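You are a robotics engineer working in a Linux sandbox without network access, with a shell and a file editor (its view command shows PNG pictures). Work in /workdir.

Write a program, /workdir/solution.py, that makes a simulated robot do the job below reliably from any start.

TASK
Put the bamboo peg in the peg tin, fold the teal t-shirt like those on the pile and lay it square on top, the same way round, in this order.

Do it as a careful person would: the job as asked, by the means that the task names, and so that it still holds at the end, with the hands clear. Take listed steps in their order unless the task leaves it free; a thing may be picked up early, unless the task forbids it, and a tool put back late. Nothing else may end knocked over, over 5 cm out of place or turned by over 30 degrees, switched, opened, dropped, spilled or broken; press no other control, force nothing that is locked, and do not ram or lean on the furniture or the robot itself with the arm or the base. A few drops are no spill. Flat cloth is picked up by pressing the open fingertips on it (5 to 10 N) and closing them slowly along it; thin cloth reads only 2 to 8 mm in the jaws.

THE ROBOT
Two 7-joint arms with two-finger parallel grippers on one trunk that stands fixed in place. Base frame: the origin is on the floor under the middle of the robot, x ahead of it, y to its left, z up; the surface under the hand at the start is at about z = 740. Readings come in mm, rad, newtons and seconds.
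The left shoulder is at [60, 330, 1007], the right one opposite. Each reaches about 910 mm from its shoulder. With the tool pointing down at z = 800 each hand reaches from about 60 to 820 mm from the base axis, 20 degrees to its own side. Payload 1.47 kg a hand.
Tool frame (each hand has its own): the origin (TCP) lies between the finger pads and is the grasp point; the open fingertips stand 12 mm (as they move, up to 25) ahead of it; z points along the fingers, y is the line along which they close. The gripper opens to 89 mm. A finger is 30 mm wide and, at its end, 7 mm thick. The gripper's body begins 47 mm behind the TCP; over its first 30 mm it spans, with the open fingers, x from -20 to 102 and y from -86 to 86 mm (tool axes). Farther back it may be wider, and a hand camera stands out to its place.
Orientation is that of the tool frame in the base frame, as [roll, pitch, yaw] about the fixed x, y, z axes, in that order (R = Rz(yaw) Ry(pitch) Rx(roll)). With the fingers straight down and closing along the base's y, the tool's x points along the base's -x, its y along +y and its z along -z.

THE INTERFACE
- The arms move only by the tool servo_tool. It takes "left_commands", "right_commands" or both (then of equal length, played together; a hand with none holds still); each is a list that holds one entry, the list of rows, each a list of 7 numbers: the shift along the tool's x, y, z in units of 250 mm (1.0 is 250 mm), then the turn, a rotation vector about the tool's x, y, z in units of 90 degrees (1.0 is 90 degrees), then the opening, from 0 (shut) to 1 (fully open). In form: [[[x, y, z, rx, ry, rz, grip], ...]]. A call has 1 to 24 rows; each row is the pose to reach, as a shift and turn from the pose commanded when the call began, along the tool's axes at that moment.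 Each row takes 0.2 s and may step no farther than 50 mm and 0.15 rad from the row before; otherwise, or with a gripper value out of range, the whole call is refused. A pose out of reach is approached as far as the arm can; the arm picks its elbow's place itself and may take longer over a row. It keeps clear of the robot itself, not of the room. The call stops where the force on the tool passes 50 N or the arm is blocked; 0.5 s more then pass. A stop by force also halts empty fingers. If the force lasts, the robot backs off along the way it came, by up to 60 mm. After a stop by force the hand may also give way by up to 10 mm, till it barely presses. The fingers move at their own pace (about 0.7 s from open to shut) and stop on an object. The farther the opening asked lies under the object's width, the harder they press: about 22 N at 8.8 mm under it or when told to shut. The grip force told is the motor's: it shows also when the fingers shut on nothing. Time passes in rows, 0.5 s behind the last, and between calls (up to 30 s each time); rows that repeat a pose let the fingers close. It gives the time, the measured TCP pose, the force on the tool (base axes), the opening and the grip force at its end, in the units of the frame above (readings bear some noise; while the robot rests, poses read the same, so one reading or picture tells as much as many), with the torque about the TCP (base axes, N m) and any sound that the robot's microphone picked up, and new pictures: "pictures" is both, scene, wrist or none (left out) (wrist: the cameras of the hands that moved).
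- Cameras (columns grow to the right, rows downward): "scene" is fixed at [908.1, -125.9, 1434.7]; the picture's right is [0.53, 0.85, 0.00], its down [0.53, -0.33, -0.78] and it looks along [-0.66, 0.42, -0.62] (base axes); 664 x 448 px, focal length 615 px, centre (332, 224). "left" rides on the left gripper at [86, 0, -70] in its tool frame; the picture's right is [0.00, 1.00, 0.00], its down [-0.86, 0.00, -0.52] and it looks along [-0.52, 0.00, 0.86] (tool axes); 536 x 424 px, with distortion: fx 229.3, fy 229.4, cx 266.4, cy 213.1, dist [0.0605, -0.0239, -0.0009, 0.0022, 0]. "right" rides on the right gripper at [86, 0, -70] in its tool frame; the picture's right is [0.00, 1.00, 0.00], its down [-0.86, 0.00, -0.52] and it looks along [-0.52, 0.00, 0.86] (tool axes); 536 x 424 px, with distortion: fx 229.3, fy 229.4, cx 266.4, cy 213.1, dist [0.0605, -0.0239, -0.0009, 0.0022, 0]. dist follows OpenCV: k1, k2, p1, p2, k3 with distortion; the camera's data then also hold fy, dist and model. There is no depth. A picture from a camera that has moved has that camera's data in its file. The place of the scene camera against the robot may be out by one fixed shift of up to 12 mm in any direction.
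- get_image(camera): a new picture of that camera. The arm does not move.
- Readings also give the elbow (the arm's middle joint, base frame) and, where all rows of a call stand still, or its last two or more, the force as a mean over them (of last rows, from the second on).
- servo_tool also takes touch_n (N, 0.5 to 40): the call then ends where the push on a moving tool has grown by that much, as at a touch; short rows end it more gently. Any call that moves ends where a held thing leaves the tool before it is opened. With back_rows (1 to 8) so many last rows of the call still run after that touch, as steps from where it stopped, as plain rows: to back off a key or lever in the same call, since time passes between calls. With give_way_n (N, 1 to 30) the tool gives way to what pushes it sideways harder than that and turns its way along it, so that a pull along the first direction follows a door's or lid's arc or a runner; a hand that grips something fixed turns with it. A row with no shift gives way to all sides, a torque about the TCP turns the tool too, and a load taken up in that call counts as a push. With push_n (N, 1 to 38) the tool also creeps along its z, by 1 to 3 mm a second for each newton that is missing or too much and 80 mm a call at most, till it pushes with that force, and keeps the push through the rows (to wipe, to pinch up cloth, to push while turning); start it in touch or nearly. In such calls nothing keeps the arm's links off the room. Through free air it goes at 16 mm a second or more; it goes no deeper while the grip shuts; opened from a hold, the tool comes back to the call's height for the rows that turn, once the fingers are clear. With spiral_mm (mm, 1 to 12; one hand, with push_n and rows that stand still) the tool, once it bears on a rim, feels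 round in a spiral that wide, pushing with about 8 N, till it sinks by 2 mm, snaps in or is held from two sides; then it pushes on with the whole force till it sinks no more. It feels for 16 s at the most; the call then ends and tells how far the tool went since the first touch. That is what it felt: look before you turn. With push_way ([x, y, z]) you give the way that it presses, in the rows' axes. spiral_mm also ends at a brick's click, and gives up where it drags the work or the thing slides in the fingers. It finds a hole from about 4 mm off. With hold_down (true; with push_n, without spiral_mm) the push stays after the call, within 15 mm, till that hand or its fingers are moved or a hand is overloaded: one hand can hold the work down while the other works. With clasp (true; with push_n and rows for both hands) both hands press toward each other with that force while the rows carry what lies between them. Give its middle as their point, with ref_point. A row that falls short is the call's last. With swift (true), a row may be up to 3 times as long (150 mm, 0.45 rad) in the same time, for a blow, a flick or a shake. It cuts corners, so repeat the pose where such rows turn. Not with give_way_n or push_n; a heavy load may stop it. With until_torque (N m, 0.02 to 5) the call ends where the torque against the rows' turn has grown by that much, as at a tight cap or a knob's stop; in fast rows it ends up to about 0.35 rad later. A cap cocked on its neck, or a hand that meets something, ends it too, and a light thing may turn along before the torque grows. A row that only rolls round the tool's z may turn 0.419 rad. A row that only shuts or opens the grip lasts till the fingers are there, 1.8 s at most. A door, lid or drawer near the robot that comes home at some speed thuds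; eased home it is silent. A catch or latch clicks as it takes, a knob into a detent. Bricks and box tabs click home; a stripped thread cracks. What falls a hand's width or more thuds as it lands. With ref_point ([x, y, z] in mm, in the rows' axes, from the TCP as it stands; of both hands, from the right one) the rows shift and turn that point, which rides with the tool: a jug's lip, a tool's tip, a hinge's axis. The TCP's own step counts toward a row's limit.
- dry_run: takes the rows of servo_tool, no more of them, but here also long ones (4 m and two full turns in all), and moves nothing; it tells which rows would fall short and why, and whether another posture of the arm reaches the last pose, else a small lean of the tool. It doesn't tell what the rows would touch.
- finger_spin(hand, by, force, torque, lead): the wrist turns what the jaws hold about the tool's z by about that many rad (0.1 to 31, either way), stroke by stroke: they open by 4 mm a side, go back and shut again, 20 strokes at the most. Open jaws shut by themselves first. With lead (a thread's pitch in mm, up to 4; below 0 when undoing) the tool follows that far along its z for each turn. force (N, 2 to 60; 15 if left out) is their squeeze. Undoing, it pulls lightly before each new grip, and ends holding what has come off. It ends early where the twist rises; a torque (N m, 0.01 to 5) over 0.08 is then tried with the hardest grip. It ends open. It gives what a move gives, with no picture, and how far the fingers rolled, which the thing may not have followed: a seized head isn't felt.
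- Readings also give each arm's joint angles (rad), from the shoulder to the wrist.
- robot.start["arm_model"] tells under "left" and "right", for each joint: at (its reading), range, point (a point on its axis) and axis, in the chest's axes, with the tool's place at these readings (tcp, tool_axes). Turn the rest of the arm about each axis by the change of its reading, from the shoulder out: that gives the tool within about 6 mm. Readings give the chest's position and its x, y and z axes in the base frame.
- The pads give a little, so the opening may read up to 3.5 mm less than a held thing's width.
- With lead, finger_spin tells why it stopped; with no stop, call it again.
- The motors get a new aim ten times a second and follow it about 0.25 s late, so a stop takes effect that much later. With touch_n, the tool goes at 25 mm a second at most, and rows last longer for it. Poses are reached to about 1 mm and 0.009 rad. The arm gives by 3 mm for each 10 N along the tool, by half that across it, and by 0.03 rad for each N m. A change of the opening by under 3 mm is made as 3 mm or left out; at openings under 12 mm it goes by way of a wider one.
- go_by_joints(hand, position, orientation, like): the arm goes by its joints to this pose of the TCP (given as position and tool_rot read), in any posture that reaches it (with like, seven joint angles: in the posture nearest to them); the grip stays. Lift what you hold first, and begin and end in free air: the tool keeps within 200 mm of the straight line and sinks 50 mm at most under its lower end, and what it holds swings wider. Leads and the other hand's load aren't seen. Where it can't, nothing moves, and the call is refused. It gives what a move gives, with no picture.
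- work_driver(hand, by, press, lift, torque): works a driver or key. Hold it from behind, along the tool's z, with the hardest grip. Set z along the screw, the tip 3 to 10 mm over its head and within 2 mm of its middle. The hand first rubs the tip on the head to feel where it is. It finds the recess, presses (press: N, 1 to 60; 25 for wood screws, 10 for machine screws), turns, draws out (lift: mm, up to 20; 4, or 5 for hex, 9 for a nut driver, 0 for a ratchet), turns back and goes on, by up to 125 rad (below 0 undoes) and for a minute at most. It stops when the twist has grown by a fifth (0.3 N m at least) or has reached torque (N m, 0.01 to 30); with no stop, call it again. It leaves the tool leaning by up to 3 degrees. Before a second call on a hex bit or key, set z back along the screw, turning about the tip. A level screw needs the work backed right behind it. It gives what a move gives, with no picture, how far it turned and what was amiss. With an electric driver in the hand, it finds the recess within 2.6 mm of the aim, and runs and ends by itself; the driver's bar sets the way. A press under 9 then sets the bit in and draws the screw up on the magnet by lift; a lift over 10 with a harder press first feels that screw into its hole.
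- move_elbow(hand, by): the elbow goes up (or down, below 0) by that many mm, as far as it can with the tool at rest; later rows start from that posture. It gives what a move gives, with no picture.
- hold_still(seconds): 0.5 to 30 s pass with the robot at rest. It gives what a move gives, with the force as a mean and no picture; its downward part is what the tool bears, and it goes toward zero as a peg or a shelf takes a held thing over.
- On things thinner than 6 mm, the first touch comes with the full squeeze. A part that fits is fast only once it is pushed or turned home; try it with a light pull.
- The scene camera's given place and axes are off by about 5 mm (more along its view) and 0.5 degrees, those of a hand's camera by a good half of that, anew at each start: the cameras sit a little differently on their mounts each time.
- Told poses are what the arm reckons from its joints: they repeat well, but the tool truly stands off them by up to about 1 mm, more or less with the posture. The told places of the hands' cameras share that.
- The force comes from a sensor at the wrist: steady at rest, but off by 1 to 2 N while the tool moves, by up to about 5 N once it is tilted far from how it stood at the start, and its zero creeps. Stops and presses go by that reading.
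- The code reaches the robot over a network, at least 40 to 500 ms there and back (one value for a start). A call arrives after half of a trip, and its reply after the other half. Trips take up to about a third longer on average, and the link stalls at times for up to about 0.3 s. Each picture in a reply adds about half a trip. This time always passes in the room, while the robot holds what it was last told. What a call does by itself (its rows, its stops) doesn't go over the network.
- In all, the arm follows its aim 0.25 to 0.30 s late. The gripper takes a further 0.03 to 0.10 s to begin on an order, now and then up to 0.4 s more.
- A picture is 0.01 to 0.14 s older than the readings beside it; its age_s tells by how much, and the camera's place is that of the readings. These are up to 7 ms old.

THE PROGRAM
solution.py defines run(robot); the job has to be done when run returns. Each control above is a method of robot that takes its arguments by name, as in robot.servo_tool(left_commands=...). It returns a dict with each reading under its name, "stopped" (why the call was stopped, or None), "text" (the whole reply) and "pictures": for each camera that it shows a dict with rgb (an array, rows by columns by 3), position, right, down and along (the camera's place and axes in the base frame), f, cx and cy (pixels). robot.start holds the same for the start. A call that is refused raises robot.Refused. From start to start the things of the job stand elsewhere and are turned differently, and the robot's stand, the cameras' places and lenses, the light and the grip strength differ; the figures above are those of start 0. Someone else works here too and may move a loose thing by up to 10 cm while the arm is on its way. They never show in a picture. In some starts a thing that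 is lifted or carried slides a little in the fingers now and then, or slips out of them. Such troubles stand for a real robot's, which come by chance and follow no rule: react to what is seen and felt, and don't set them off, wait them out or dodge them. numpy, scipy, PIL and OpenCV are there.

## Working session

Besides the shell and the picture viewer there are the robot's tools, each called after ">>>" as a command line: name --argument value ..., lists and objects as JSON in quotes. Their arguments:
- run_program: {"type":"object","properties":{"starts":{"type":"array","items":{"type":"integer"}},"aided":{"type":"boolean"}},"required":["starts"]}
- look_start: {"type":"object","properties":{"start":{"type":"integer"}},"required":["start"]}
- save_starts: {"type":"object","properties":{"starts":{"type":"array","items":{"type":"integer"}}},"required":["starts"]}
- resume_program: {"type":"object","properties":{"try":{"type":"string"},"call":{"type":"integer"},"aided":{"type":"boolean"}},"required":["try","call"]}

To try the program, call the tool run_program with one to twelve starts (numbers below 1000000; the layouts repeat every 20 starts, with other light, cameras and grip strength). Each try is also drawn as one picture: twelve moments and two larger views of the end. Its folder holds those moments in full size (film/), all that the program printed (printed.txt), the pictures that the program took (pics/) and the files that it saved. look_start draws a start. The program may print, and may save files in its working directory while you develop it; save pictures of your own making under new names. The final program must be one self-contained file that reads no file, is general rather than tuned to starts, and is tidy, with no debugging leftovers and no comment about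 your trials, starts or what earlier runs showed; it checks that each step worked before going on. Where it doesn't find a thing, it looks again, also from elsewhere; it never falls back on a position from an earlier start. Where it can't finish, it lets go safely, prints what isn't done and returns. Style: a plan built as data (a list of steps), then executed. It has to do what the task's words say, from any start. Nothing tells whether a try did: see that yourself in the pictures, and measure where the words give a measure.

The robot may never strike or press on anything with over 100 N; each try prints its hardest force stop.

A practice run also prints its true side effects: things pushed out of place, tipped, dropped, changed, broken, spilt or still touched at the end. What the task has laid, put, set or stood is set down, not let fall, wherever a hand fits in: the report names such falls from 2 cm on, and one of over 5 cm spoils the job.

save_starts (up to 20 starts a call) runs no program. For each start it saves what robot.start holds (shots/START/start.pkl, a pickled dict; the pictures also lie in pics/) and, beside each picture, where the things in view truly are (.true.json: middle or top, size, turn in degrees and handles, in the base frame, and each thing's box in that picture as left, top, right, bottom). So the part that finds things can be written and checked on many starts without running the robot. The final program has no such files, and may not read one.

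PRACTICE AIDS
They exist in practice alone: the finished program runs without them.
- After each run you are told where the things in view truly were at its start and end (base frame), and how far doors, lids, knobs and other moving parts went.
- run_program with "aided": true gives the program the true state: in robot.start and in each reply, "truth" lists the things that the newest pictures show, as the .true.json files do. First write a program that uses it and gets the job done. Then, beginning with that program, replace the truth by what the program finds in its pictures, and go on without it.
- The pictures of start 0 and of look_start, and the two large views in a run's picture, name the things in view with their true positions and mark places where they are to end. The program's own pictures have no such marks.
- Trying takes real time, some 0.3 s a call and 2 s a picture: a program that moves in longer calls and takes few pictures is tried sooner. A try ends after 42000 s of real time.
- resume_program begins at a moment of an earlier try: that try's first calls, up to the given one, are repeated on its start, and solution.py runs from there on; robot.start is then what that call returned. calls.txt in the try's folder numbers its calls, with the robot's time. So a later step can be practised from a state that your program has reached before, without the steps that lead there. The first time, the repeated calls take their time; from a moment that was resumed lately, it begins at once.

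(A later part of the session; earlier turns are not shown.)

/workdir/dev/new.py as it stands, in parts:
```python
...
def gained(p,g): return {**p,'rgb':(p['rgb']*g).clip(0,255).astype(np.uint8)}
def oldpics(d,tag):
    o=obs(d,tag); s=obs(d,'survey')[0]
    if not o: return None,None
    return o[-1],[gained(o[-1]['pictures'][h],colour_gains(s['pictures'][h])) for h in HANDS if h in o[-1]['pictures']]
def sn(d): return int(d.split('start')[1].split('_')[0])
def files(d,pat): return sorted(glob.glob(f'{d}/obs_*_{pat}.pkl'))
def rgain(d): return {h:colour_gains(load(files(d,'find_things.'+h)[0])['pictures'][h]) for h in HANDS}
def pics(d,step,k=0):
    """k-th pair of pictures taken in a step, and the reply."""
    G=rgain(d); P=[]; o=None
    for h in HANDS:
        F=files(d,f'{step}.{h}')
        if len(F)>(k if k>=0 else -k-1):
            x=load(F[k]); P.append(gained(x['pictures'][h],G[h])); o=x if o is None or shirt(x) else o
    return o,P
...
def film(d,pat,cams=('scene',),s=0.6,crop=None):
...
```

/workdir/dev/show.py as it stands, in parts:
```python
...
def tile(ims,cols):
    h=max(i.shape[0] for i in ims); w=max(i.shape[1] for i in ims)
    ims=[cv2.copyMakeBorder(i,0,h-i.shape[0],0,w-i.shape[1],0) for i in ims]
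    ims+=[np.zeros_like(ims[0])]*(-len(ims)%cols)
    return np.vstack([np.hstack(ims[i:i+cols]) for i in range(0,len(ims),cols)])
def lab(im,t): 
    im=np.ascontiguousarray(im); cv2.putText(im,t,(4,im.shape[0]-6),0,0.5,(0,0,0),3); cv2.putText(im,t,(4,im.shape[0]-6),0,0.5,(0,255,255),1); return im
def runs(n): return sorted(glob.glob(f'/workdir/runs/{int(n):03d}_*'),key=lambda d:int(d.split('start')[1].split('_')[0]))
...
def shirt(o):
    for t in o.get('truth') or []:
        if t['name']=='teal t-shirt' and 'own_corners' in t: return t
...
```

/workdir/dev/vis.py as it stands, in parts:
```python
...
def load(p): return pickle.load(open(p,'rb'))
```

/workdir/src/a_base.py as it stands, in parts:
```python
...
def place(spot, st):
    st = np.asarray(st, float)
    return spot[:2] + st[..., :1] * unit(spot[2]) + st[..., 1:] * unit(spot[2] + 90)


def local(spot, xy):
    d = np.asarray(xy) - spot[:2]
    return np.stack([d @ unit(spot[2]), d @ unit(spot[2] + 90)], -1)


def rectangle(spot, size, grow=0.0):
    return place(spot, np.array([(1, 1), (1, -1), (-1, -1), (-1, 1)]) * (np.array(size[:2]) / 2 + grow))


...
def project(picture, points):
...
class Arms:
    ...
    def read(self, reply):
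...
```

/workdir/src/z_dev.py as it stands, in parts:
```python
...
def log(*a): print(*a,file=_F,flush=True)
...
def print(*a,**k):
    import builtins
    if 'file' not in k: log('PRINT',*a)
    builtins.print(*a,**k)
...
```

View /workdir/v/a.jpg

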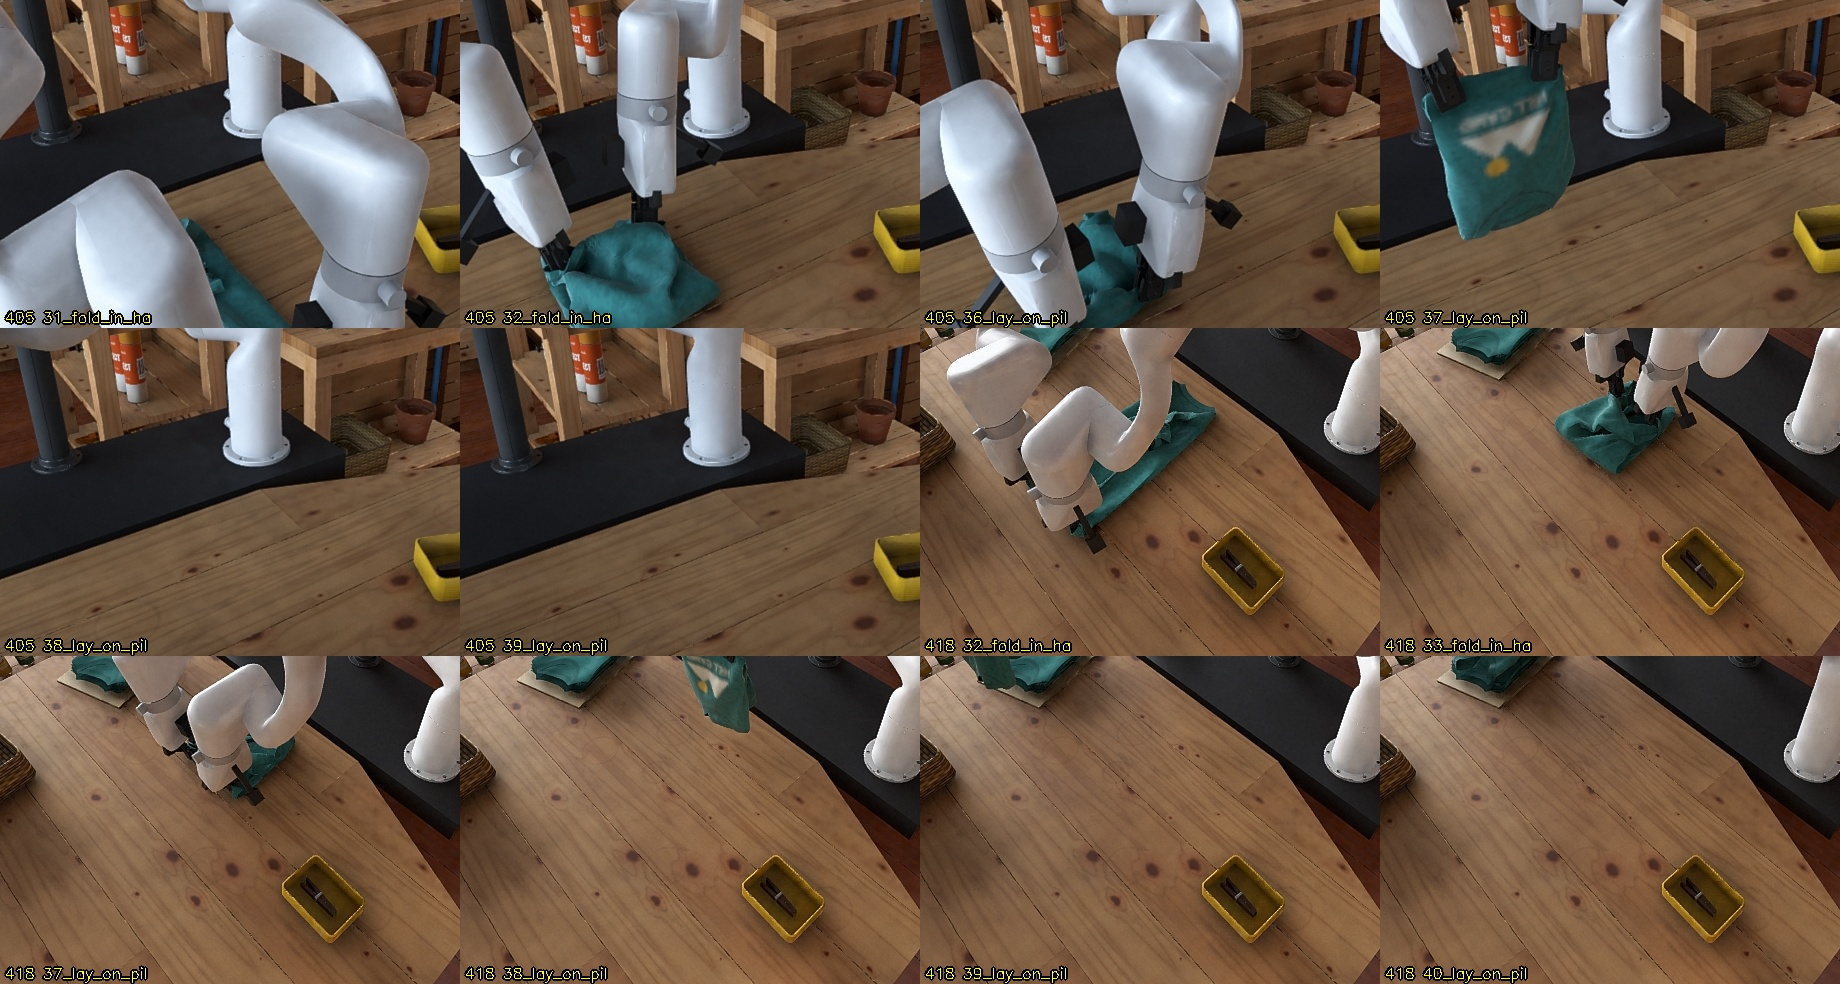

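View /workdir/v/b.jpg

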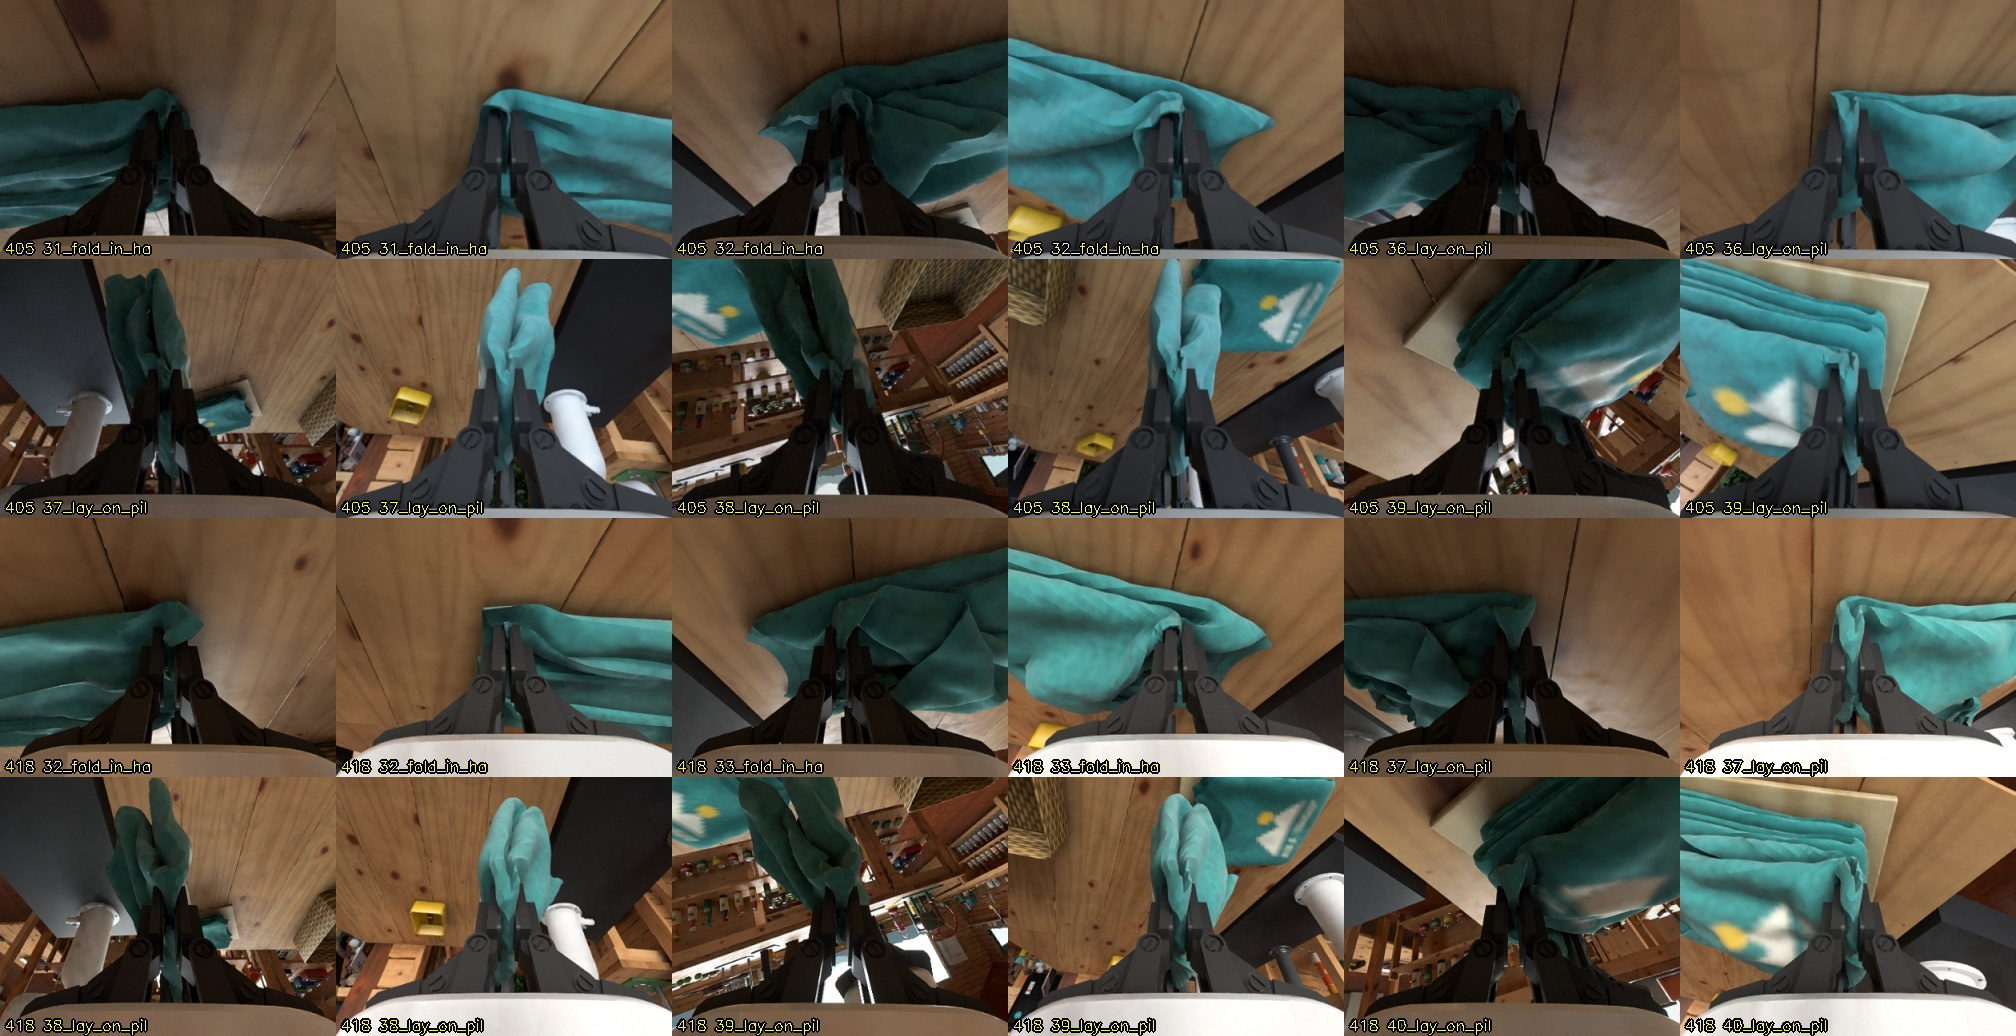

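```bash
cd /workdir; python3 -c "
exec(open('/workdir/dev/new.py').read())
d=[d for d in runs(15) if sn(d)==405][0]
o=load(files(d,'check_pile.right')[-1])
for t in o['truth']: print(t)
for d in runs(15):
    print(sn(d),end=' ')
    for st in ('find_outline','check_left_side','find_hem','find_packet','check_pile'):
        F=files(d,st+'.right')
        if F:
            t=shirt(load(F[0])); print(st[5:],t and t['top_z'],t and t.get('size'),end=' | ')
    print()
"; grep -v "obs" runs/015_start410/log.txt | sed -n '28,45p' | cut -c1-230;  grep "obs" runs/015_start410/log.txt | tail -12;  grep -v "obs" runs/015_start413/log.txt | grep fold_in_half | cut -c1-230
```

```text
{'name': 'bamboo peg', 'centre': [523.0, 397.0, 752.0], 'size': [80.0, 18.0, 16.0], 'yaw': -111.0, 'tilt': 0, 'foot_top_z': [744.0, 760.0]}
{'name': 'peg tin', 'top': [525.0, 398.0, 744.0], 'size': [114.0, 80.0], 'yaw': -111.0}
{'name': 'teal t-shirt', 'centre': [427.0, -386.0, 810.0], 'corners': [[499.0, -284.0, 804.0], [320.0, -357.0, 812.0], [389.0, -499.0, 808.0], [571.0, -395.0, 796.0]], 'top_z': 840.0, 'own_corners': [[487.0, -306.0, 801.0], [512.0, -407.0, 800.0], [459.0, -386.0, 822.0], [414.0, -338.0, 809.0]], 'lies_open': 0.25, 'neck': [529.0, -340.0, 792.0]}
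{'name': 'folded teal t-shirt', 'centre': [441.0, -375.0, 780.0], 'size': [189.0, 229.0, 21.0], 'yaw': -62.0, 'tilt': 0, 'foot_top_z': [770.0, 791.0]}
{'name': 'folded teal t-shirt', 'centre': [453.0, -381.0, 759.0], 'size': [189.0, 229.0, 21.0], 'yaw': -65.0, 'tilt': 0, 'foot_top_z': [747.0, 771.0]}
{'name': 'shirt board', 'centre': [449.0, -375.0, 744.0], 'size': [210.0, 260.0, 9.0], 'yaw': -63.0, 'tilt': 0, 'foot_top_z': [740.0, 749.0]}
{'name': 'peg tin', 'centre': [525.0, 398.0, 760.0], 'size': [125.0, 90.0, 40.0], 'yaw': -111.0, 'tilt': 0, 'foot_top_z': [740.0, 780.0]}
400 outline 777.0 None | _left_side 776.0 None | hem 785.0 None | packet 801.0 None | _pile 828.0 None | 
403 outline 770.0 None | _left_side 781.0 None | hem 781.0 None | packet 798.0 None | _pile 842.0 None | 
404 outline 772.0 None | _left_side 792.0 None | hem 792.0 None | packet 789.0 None | _pile 829.0 None | 
405 outline 763.0 None | _left_side 791.0 None | hem 792.0 None | packet 807.0 None | _pile 840.0 None | 
409 outline 776.0 None | _left_side 784.0 None | hem 784.0 None | packet 792.0 None | _pile 829.0 None | 
410 
411 outline 777.0 None | _left_side 777.0 None | hem 778.0 None | packet 789.0 None | _pile 834.0 None | 
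413 outline 788.0 None | _left_side 788.0 None | hem 789.0 None | 
416 outline 780.0 None | _left_side 790.0 None | hem 790.0 None | packet 795.0 None | _pile 829.0 None | 
417 outline 777.0 None | _left_side 786.0 None | hem 786.0 None | packet 793.0 None | _pile 832.0 None | 
418 outline 764.0 None | _left_side 776.0 None | hem 783.0 None | packet 795.0 None | _pile 835.0 None | 
419 outline 771.0 None | _left_side 789.0 None | hem 794.0 None | packet 794.0 None | _pile 830.0 None | 
33 [lift_by_loose_end.carry] t=61 wall=690 l:[350, 294, 1022] F[-0.5, 0.1, 0.3] w71.5 j[-0.6  2.5  0.6] r:[430, -27, 1354] F[-0.3, -0.4, -1.1] w4.8 j[ 0.1  1.2 -0.5] 
34 [lift_by_loose_end.carry] t=64 wall=746 l:[350, 294, 1022] F[-0.6, 0.0, 0.2] w71.5 j[-0.6  2.5  0.6] r:[430, -34, 1474] F[-0.1, -0.3, -0.8] w4.8 j[-0.   1.4 -1.2] 
35 [catch_hanging_corner.move] t=65 wall=757 l:[335, 254, 1021] F[-0.3, 0.6, 0.0] w71.5 j[-0.6  2.6  0.7] r:[430, -34, 1474] F[-0.3, 0.0, -1.0] w4.8 j[-0.   1.4 -1.2] 
37 [catch_hanging_corner.move] t=67 wall=784 l:[525, 254, 1023] F[0.0, 0.1, -0.5] w71.5 j[-0.5  2.   0.7] r:[430, -34, 1474] F[-0.2, -0.3, -0.5] w4.8 j[-0.   1.4 -1.2] 
39 [catch_hanging_corner.move] t=68 wall=806 l:[429, 254, 1021] F[-0.6, 0.4, -0.1] w71.5 j[-0.5  2.3  0.7] r:[430, -34, 1474] F[0.0, 0.0, -0.3] w4.8 j[-0.   1.4 -1.2] 
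      find_hanging_corner [471.7 -57.8 994.8]
41 [catch_hanging_corner.move] t=73 wall=932 l:[471, -47, 1011] F[-0.5, -0.1, 0.1] w3.2 j[-0.1  2.2  0.9] r:[430, -34, 1474] F[0.0, -0.3, -0.6] w4.8 j[-0.   1.4 -1.2] 
      spot [370.  50.   0.] tin 64.0 board 37.0
42 [spread_along_diagonal.carry] t=79 wall=1131 l:[368, 279, 786] F[-0.1, -4.2, -0.2] w3.2 j[-0.2  2.8  1.7] r:[371, -180, 787] F[0.2, 4.2, 0.5] w4.8 j[-0.   2.7 -1.3] 
43 [spread_along_diagonal.release] t=81 wall=1166 l:[369, 294, 866] F[-0.3, -0.4, 0.4] w40.5 j[-0.2  2.7  1.7] r:[371, -196, 866] F[-0.4, 0.2, -0.3] w39.6 j[-0.   2.7 -1.3] 
44 [find_shoulders.look] t=84 wall=1172 l:[525, 201, 1215] F[-0.7, -0.2, 0.2] w88.8 j[-0.3  1.1  0.2] r:[524, -99, 1214] F[-0.1, -0.1, -0.1] w88.8 j[0.2 0.9 0.5] 
PRINT Could not find its shoulders: the shirt has not come open face up
47 [let_go.move] t=86 wall=1178 l:[525, 201, 1214] F[-0.4, -0.1, -0.1] w30.8 j[-0.3  1.1  0.2] r:[523, -100, 1215] F[-0.1, 0.1, 0.0] w88.8 j[0.2 0.9 0.5] 
48 [let_go.move] t=88 wall=1183 l:[471, 329, 1194] F[-0.6, -0.1, 0.3] w88.3 j[-0.3  1.5  0.1] r:[524, -99, 1215] F[-0.1, 0.1, 0.1] w88.8 j[0.2 0.8 0.5] 
49 [let_go.move] t=90 wall=1186 l:[471, 329, 1194] F[-0.3, -0.4, 0.4] w88.3 j[-0.3  1.5  0.1] r:[524, -99, 1215] F[0.0, 0.2, -0.1] w30.8 j[0.2 0.8 0.5] 
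50 [let_go.move] t=92 wall=1191 l:[471, 329, 1194] F[-0.1, 0.0, 0.2] w88.3 j[-0.3  1.5  0.1] r:[470, -229, 1194] F[-0.3, 0.0, 0.2] w88.3 j[0.1 1.5 0.2] 
PRINT Not done: find its shoulders; lay it on its face; find its outline; fold the left side in; check that fold; fold the right side in; find its hem; fold it in half; find the packet; lay it on the pile; check the pile
      obs 6 put_peg_in_tin.left [[324, 110, 741], [396, 118, 741], [452, 16, 741], [348, 191, 741], [487, 92, 745]] 0.21 851.0
      obs 7 put_peg_in_tin.left [[324, 110, 741], [396, 118, 741], [452, 16, 741], [348, 191, 741], [487, 92, 745]] 0.21 851.0
      obs 8 put_peg_in_tin.left [[324, 110, 741], [396, 118, 741], [452, 16, 741], [348, 191, 741], [487, 92, 745]] 0.21 851.0
      obs 9 lift_by_loose_end.left [[324, 110, 741], [396, 118, 741], [452, 16, 741], [348, 191, 741], [487, 92, 745]] 0.21 851.0
      obs 10 lift_by_loose_end.right [[324, 110, 741], [396, 118, 741], [452, 16, 741], [348, 191, 741], [487, 92, 745]] 0.21 851.0
      obs 11 lift_by_loose_end.right [[324, 110, 741], [396, 118, 741], [452, 16, 741], [348, 191, 741], [487, 92, 745]] 0.21 851.0
      obs 12 catch_hanging_corner.left [[363, 7, 990], [366, -65, 1146], [431, -20, 1471], [486, -67, 1005], [457, 36, 1236]] 0.1 1493.0
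      obs 13 catch_hanging_corner.left [[371, 18, 990], [362, -57, 1146], [431, -21, 1471], [485, -70, 1005], [456, 34, 1236]] 0.1 1493.0
      obs 14 catch_hanging_corner.left [[373, 21, 990], [360, -54, 1146], [431, -20, 1471], [483, -73, 1005], [457, 33, 1235]] 0.1 1493.0
      obs 15 spread_along_diagonal.carry [[618, 178, 743], [618, -134, 746], [372, -181, 773], [369, 278, 761], [325, 20, 746]] 0.66 784.0
      obs 16 find_shoulders.left [[595, 181, 745], [628, -136, 743], [366, -222, 743], [372, 220, 755], [320, -17, 749]] 0.68 767.0
      obs 17 find_shoulders.right [[595, 181, 745], [628, -136, 743], [366, -222, 743], [372, 220, 755], [320, -17, 749]] 0.68 767.0
74 [fold_in_half.pinch] t=193 wall=2888 l:[640, 31, 829] F[-0.5, 0.3, 0.3] w44.0 j[-0.5  1.4  1.5] r:[635, -95, 829] F[-0.2, 0.6, -0.5] w45.0 j[0.2 1.6 1.7] 
75 [fold_in_half.feel_down] t=197 wall=2916 l:[640, 30, 772] F[-0.8, 0.1, 0.7] w44.0 j[-0.4  1.4  1.4] r:[636, -95, 773] F[-0.4, 0.4, -0.4] w45.0 j[0.2 1.6 1.7] 
76 [fold_in_half.pinch] t=200 wall=2974 l:[621, 31, 770] F[0.9, 0.5, 4.9] w5.3 j[-0.4  1.5  1.4] r:[617, -94, 770] F[0.9, 0.4, 4.0] w1.6 j[0.2 1.7 1.7] 
77 [fold_in_half.carry] t=204 wall=3102 l:[308, 44, 791] F[-0.5, 0.2, 0.3] w3.1 j[-0.4  2.7  2. ] r:[304, -82, 791] F[-0.1, 0.3, -0.3] w0.0 j[0.4 2.8 1.9] 
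```

```bash
cd /workdir; cat >> dev/new.py <<'EOF'
def true_pile(o):
    t=max((t for t in o['truth'] if t['name'].startswith('folded')),key=lambda t:t['centre'][2]); return np.array([*t['centre'][:2],t['yaw']+90])
def on_pile(p,pile,z,half=170,k=1.3):
    s,t=np.meshgrid(np.arange(half,-half,-1/k),np.arange(half,-half,-1/k),indexing='ij')
    xy=place(pile,np.dstack([s,t])); u,v=project(p,np.dstack([xy,np.full(s.shape,z)]))
    im=cv2.remap(np.ascontiguousarray(p['rgb'][:,:,::-1]),u.astype('f4'),v.astype('f4'),cv2.INTER_CUBIC)
    f=lambda st:(int((half-st[1])*k),int((half-st[0])*k))
    cv2.rectangle(im,f((114.5,94.5)),f((-114.5,-94.5)),(0,255,255),1)
    return im,f
def finals(n,only=None,out='v/a.jpg',cols=4,step='check_pile',k=0):
    ims=[]
    for d in runs(n):
        if only and sn(d) not in only: continue
        F=files(d,step+'.right')
        if not F: continue
        o=load(F[k]); p=gained(o['pictures']['right'],rgain(d)['right'])
        pile=true_pile(o); t=shirt(o); im,f=on_pile(p,pile,808)
        for j,c in enumerate(t['own_corners']+[t['neck']]): cv2.putText(im,'HhSsN'[j],tuple(np.add(f(local(pile,c[:2])),(-4,4)).tolist()),0,0.45,(0,0,255),1)
        for c in t['corners']: cv2.circle(im,f(local(pile,c[:2])),3,(255,0,255),-1)
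        ims.append(lab(im,f"{sn(d)} h{t['top_z']-791:.0f} c{local(pile,t['centre'][:2]).round()} N{local(pile,t['neck'][:2]).round()}"))
    cv2.imwrite(out,tile(ims,cols))
EOF
python3 -c "
exec(open('/workdir/dev/new.py').read())
finals(15)
for n in (9,15):
  for d in runs(n):
    F=files(d,'catch_hanging_corner.left')
    if F:
        t=shirt(load(F[2])); c=np.array(t['own_corners'])
        print(sn(d),'H',c[0]-[430,-10,0],'s',c[3]-[430,-10,0],'h',c[1]-[430,-10,0],[l.split('corner')[1].strip() for l in open(d+'/log.txt') if '  find_hanging' in l][:1])
"
```

```text
300 H [-30.  70. 988.] s [  36.  -37. 1004.] h [ -50.   28. 1141.] ['[464.6 -53.8 992.6]']
301 H [-30.  34. 987.] s [  49.  -17. 1003.] h [ -65.  -46. 1143.] ['[409.6   7.6 995.2]']
304 H [-60. -51. 987.] s [  40.   -6. 1010.] h [  -6.  -80. 1142.] ['[371.4 -62.8 991.2]']
305 H [-58. -48. 989.] s [  35.   -9. 1009.] h [   7.  -76. 1143.] ['[371.5 -52.  986.3]']
309 H [-10. -84. 987.] s [   0.   42. 1006.] h [  50.  -63. 1143.] ['[417.4 -97.9 995.3]']
310 H [-12.  45. 986.] s [  43.  -23. 1003.] h [ -70.   -3. 1141.] ['[425.1  92.5 952.8]']
313 H [-41.  -3. 990.] s [  33.   -4. 1009.] h [ -72.  -44. 1150.] ['[391.2 -17.5 996.5]']
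315 H [-54.  34. 983.] s [  52.  -16. 1001.] h [ -72.  -20. 1137.] ['[387.6  22.5 987.6]']
316 H [-66. -28. 985.] s [  50.    2. 1010.] h [ -26.  -71. 1140.] ['[373.3 -29.7 980.5]']
317 H [-57. -32. 985.] s [   7.   14. 1004.] h [ -33.  -85. 1142.] ['[376.8 -36.  984.1]']
319 H [-20. -67. 993.] s [ -32.   13. 1010.] h [  29.  -86. 1152.] ['[404.7 -77.8 994.9]']
320 H [-43.   3. 985.] s [  41.  -10. 1001.] h [ -71.  -56. 1144.] ['[398.6  -8.4 985.8]']
400 H [-51.  -2. 988.] s [  39.    0. 1006.] h [ -63.  -54. 1145.] ['[378.7 -15.7 994.2]']
403 H [-11. -75. 986.] s [   5.   36. 1006.] h [  53.  -56. 1140.] ['[417.7 -82.7 987.7]']
404 H [-43.  -6. 983.] s [  71.    8. 1005.] h [ -54.  -66. 1140.] ['[384.7 -10.3 982.1]']
405 H [-33.  36. 981.] s [  49.  -10. 1001.] h [ -75.  -11. 1138.] ['[398.3  35.3 982.5]']
409 H [-32. -63. 984.] s [  17.   28. 1012.] h [  30.  -69. 1140.] ['[397.1 -67.2 984.7]']
410 H [-57.  31. 990.] s [  53.  -63. 1005.] h [ -70.  -44. 1146.] ['[471.7 -57.8 994.8]']
411 H [-23.  15. 982.] s [  45.  -12. 1002.] h [ -70.  -23. 1139.] ['[408.1   7.1 986.4]']
413 H [-36.  15. 982.] s [  40.    7. 1007.] h [ -57.  -53. 1138.] ['[390.    7.4 985. ]']
416 H [-58. -53. 987.] s [  36.    7. 1009.] h [  -8.  -77. 1141.] ['[369.5 -78.4 988.5]']
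417 H [-36.  22. 993.] s [  48.  -12. 1010.] h [ -64.  -40. 1148.] ['[391.    8.2 994.5]']
418 H [-37. -58. 988.] s [  24.   18. 1009.] h [  36.  -65. 1143.] ['[394.7 -74.2 990.7]']
419 H [-10.  37. 985.] s [  45.  -18. 1003.] h [ -73.    3. 1143.] ['[490.9 138.  944.2]']
```

View /workdir/v/a.jpg

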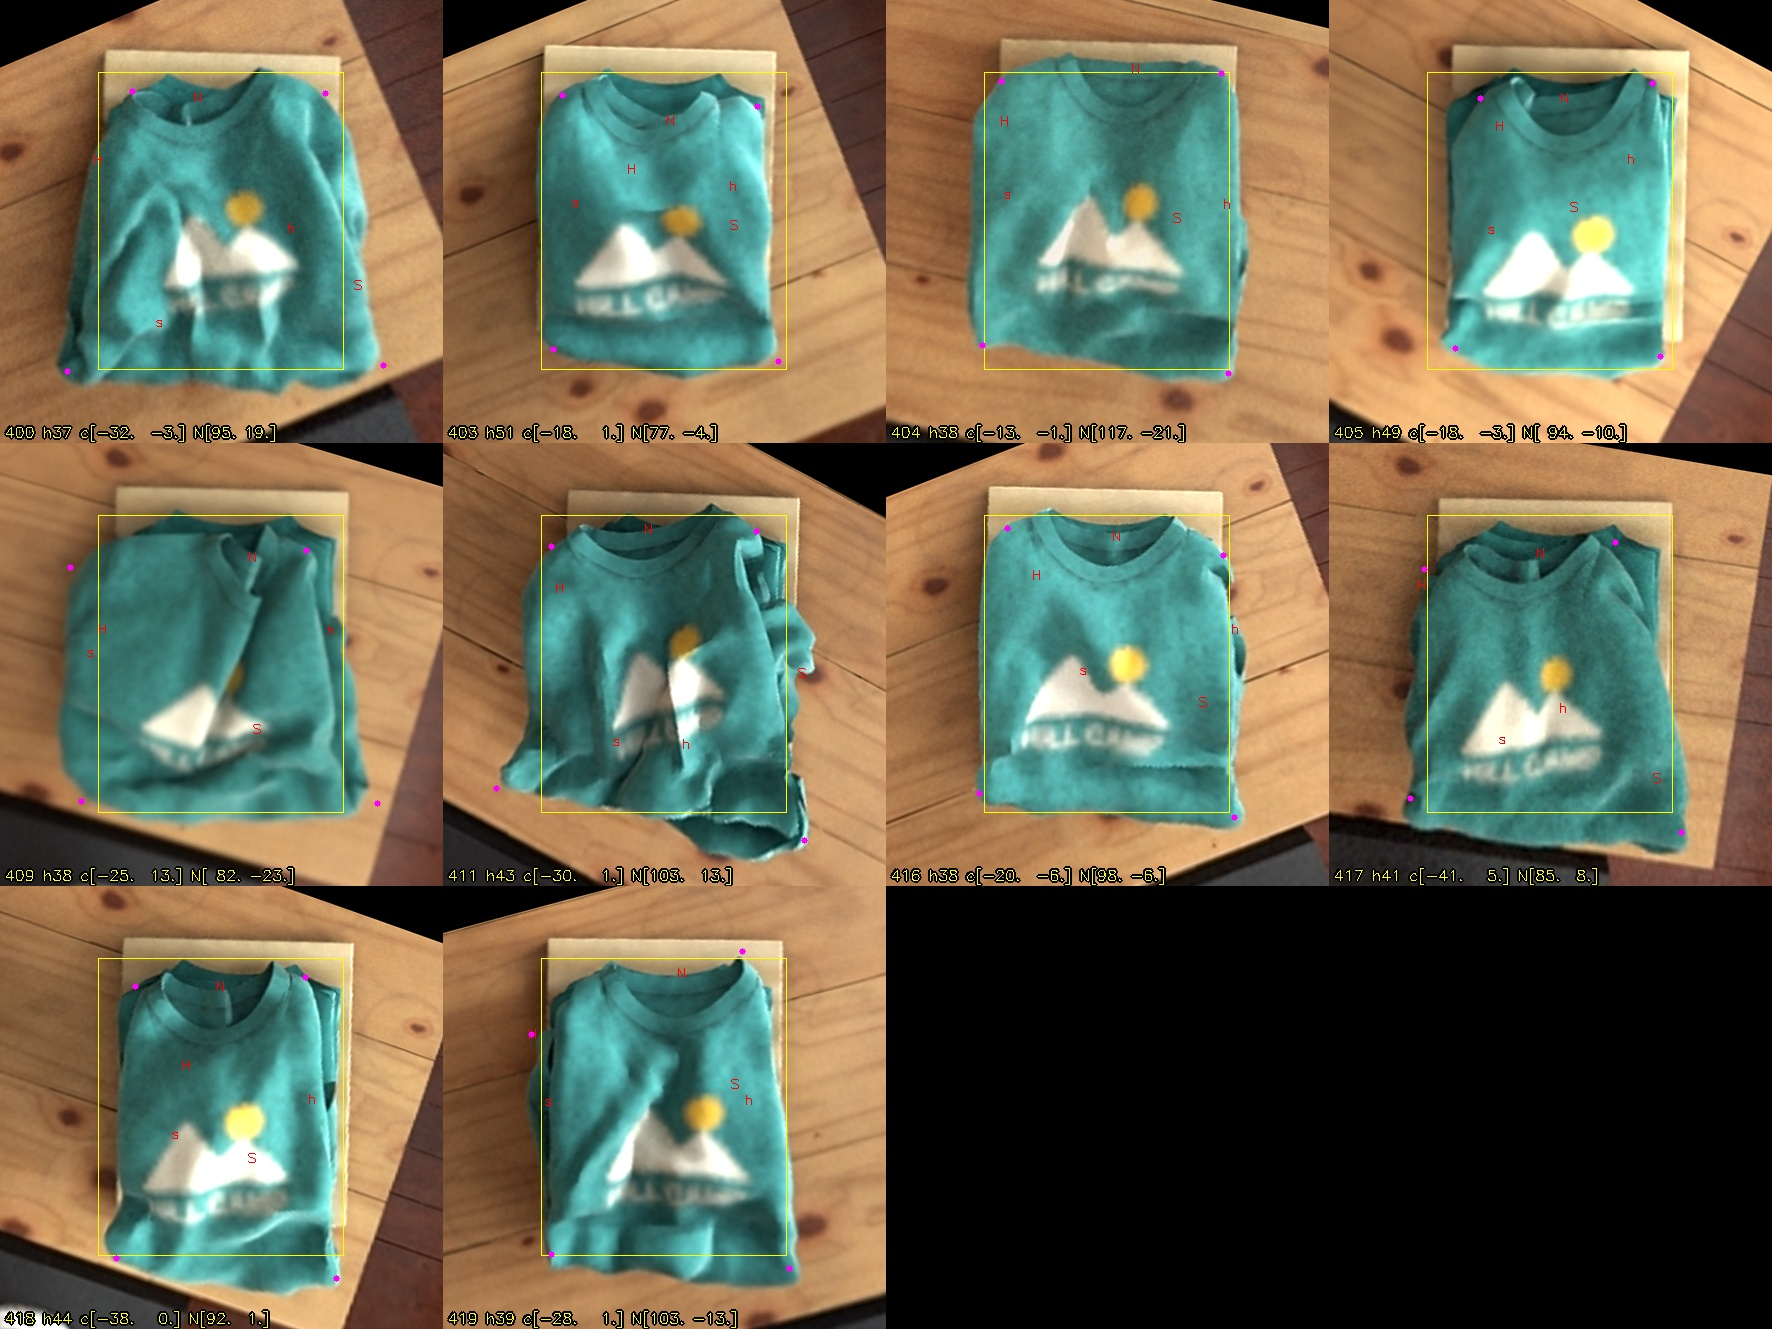

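```bash
cd /workdir; python3 -c "
exec(open('/workdir/dev/new.py').read())
ims=[]
for d in runs(15):
    if sn(d) not in (403,405,418,416,404): continue
    o,P=pics(d,'find_outline'); t=shirt(o); c=np.array(t['own_corners']); print(sn(d),c[2],c[3],t['neck'])
    for p,k in zip(P,(3,2)):
        im,f=on_pile(p,np.array([c[k][0],c[k][1],0]),750,half=110,k=1.7); ims.append(lab(im,str(sn(d))))
    ims+=film(d,'fold_left_side.carry',('right',),s=0.9,crop=(60,424,60,480))
    ims+=film(d,'fold_left_side.carry',('left',),s=0.9,crop=(60,424,60,480))
    ims+=film(d,'lay_face_down.carry',('scene',),s=0.7,crop=(0,448,60,600))[:1]
cv2.imwrite('v/a.jpg',tile(ims,5))
"
```

```text
403 [ 364. -138.  741.] [351. 153. 741.] [248.0, 3.0, 742.0]
404 [344. -64. 741.] [306. 233. 741.] [224.0, 70.0, 742.0]
405 [ 362. -190.  753.] [358. 184. 741.] [256.0, 8.0, 742.0]
416 [ 379. -130.  752.] [363. 197. 741.] [240.0, 13.0, 742.0]
418 [ 363. -177.  754.] [351. 182. 741.] [242.0, 8.0, 742.0]
```

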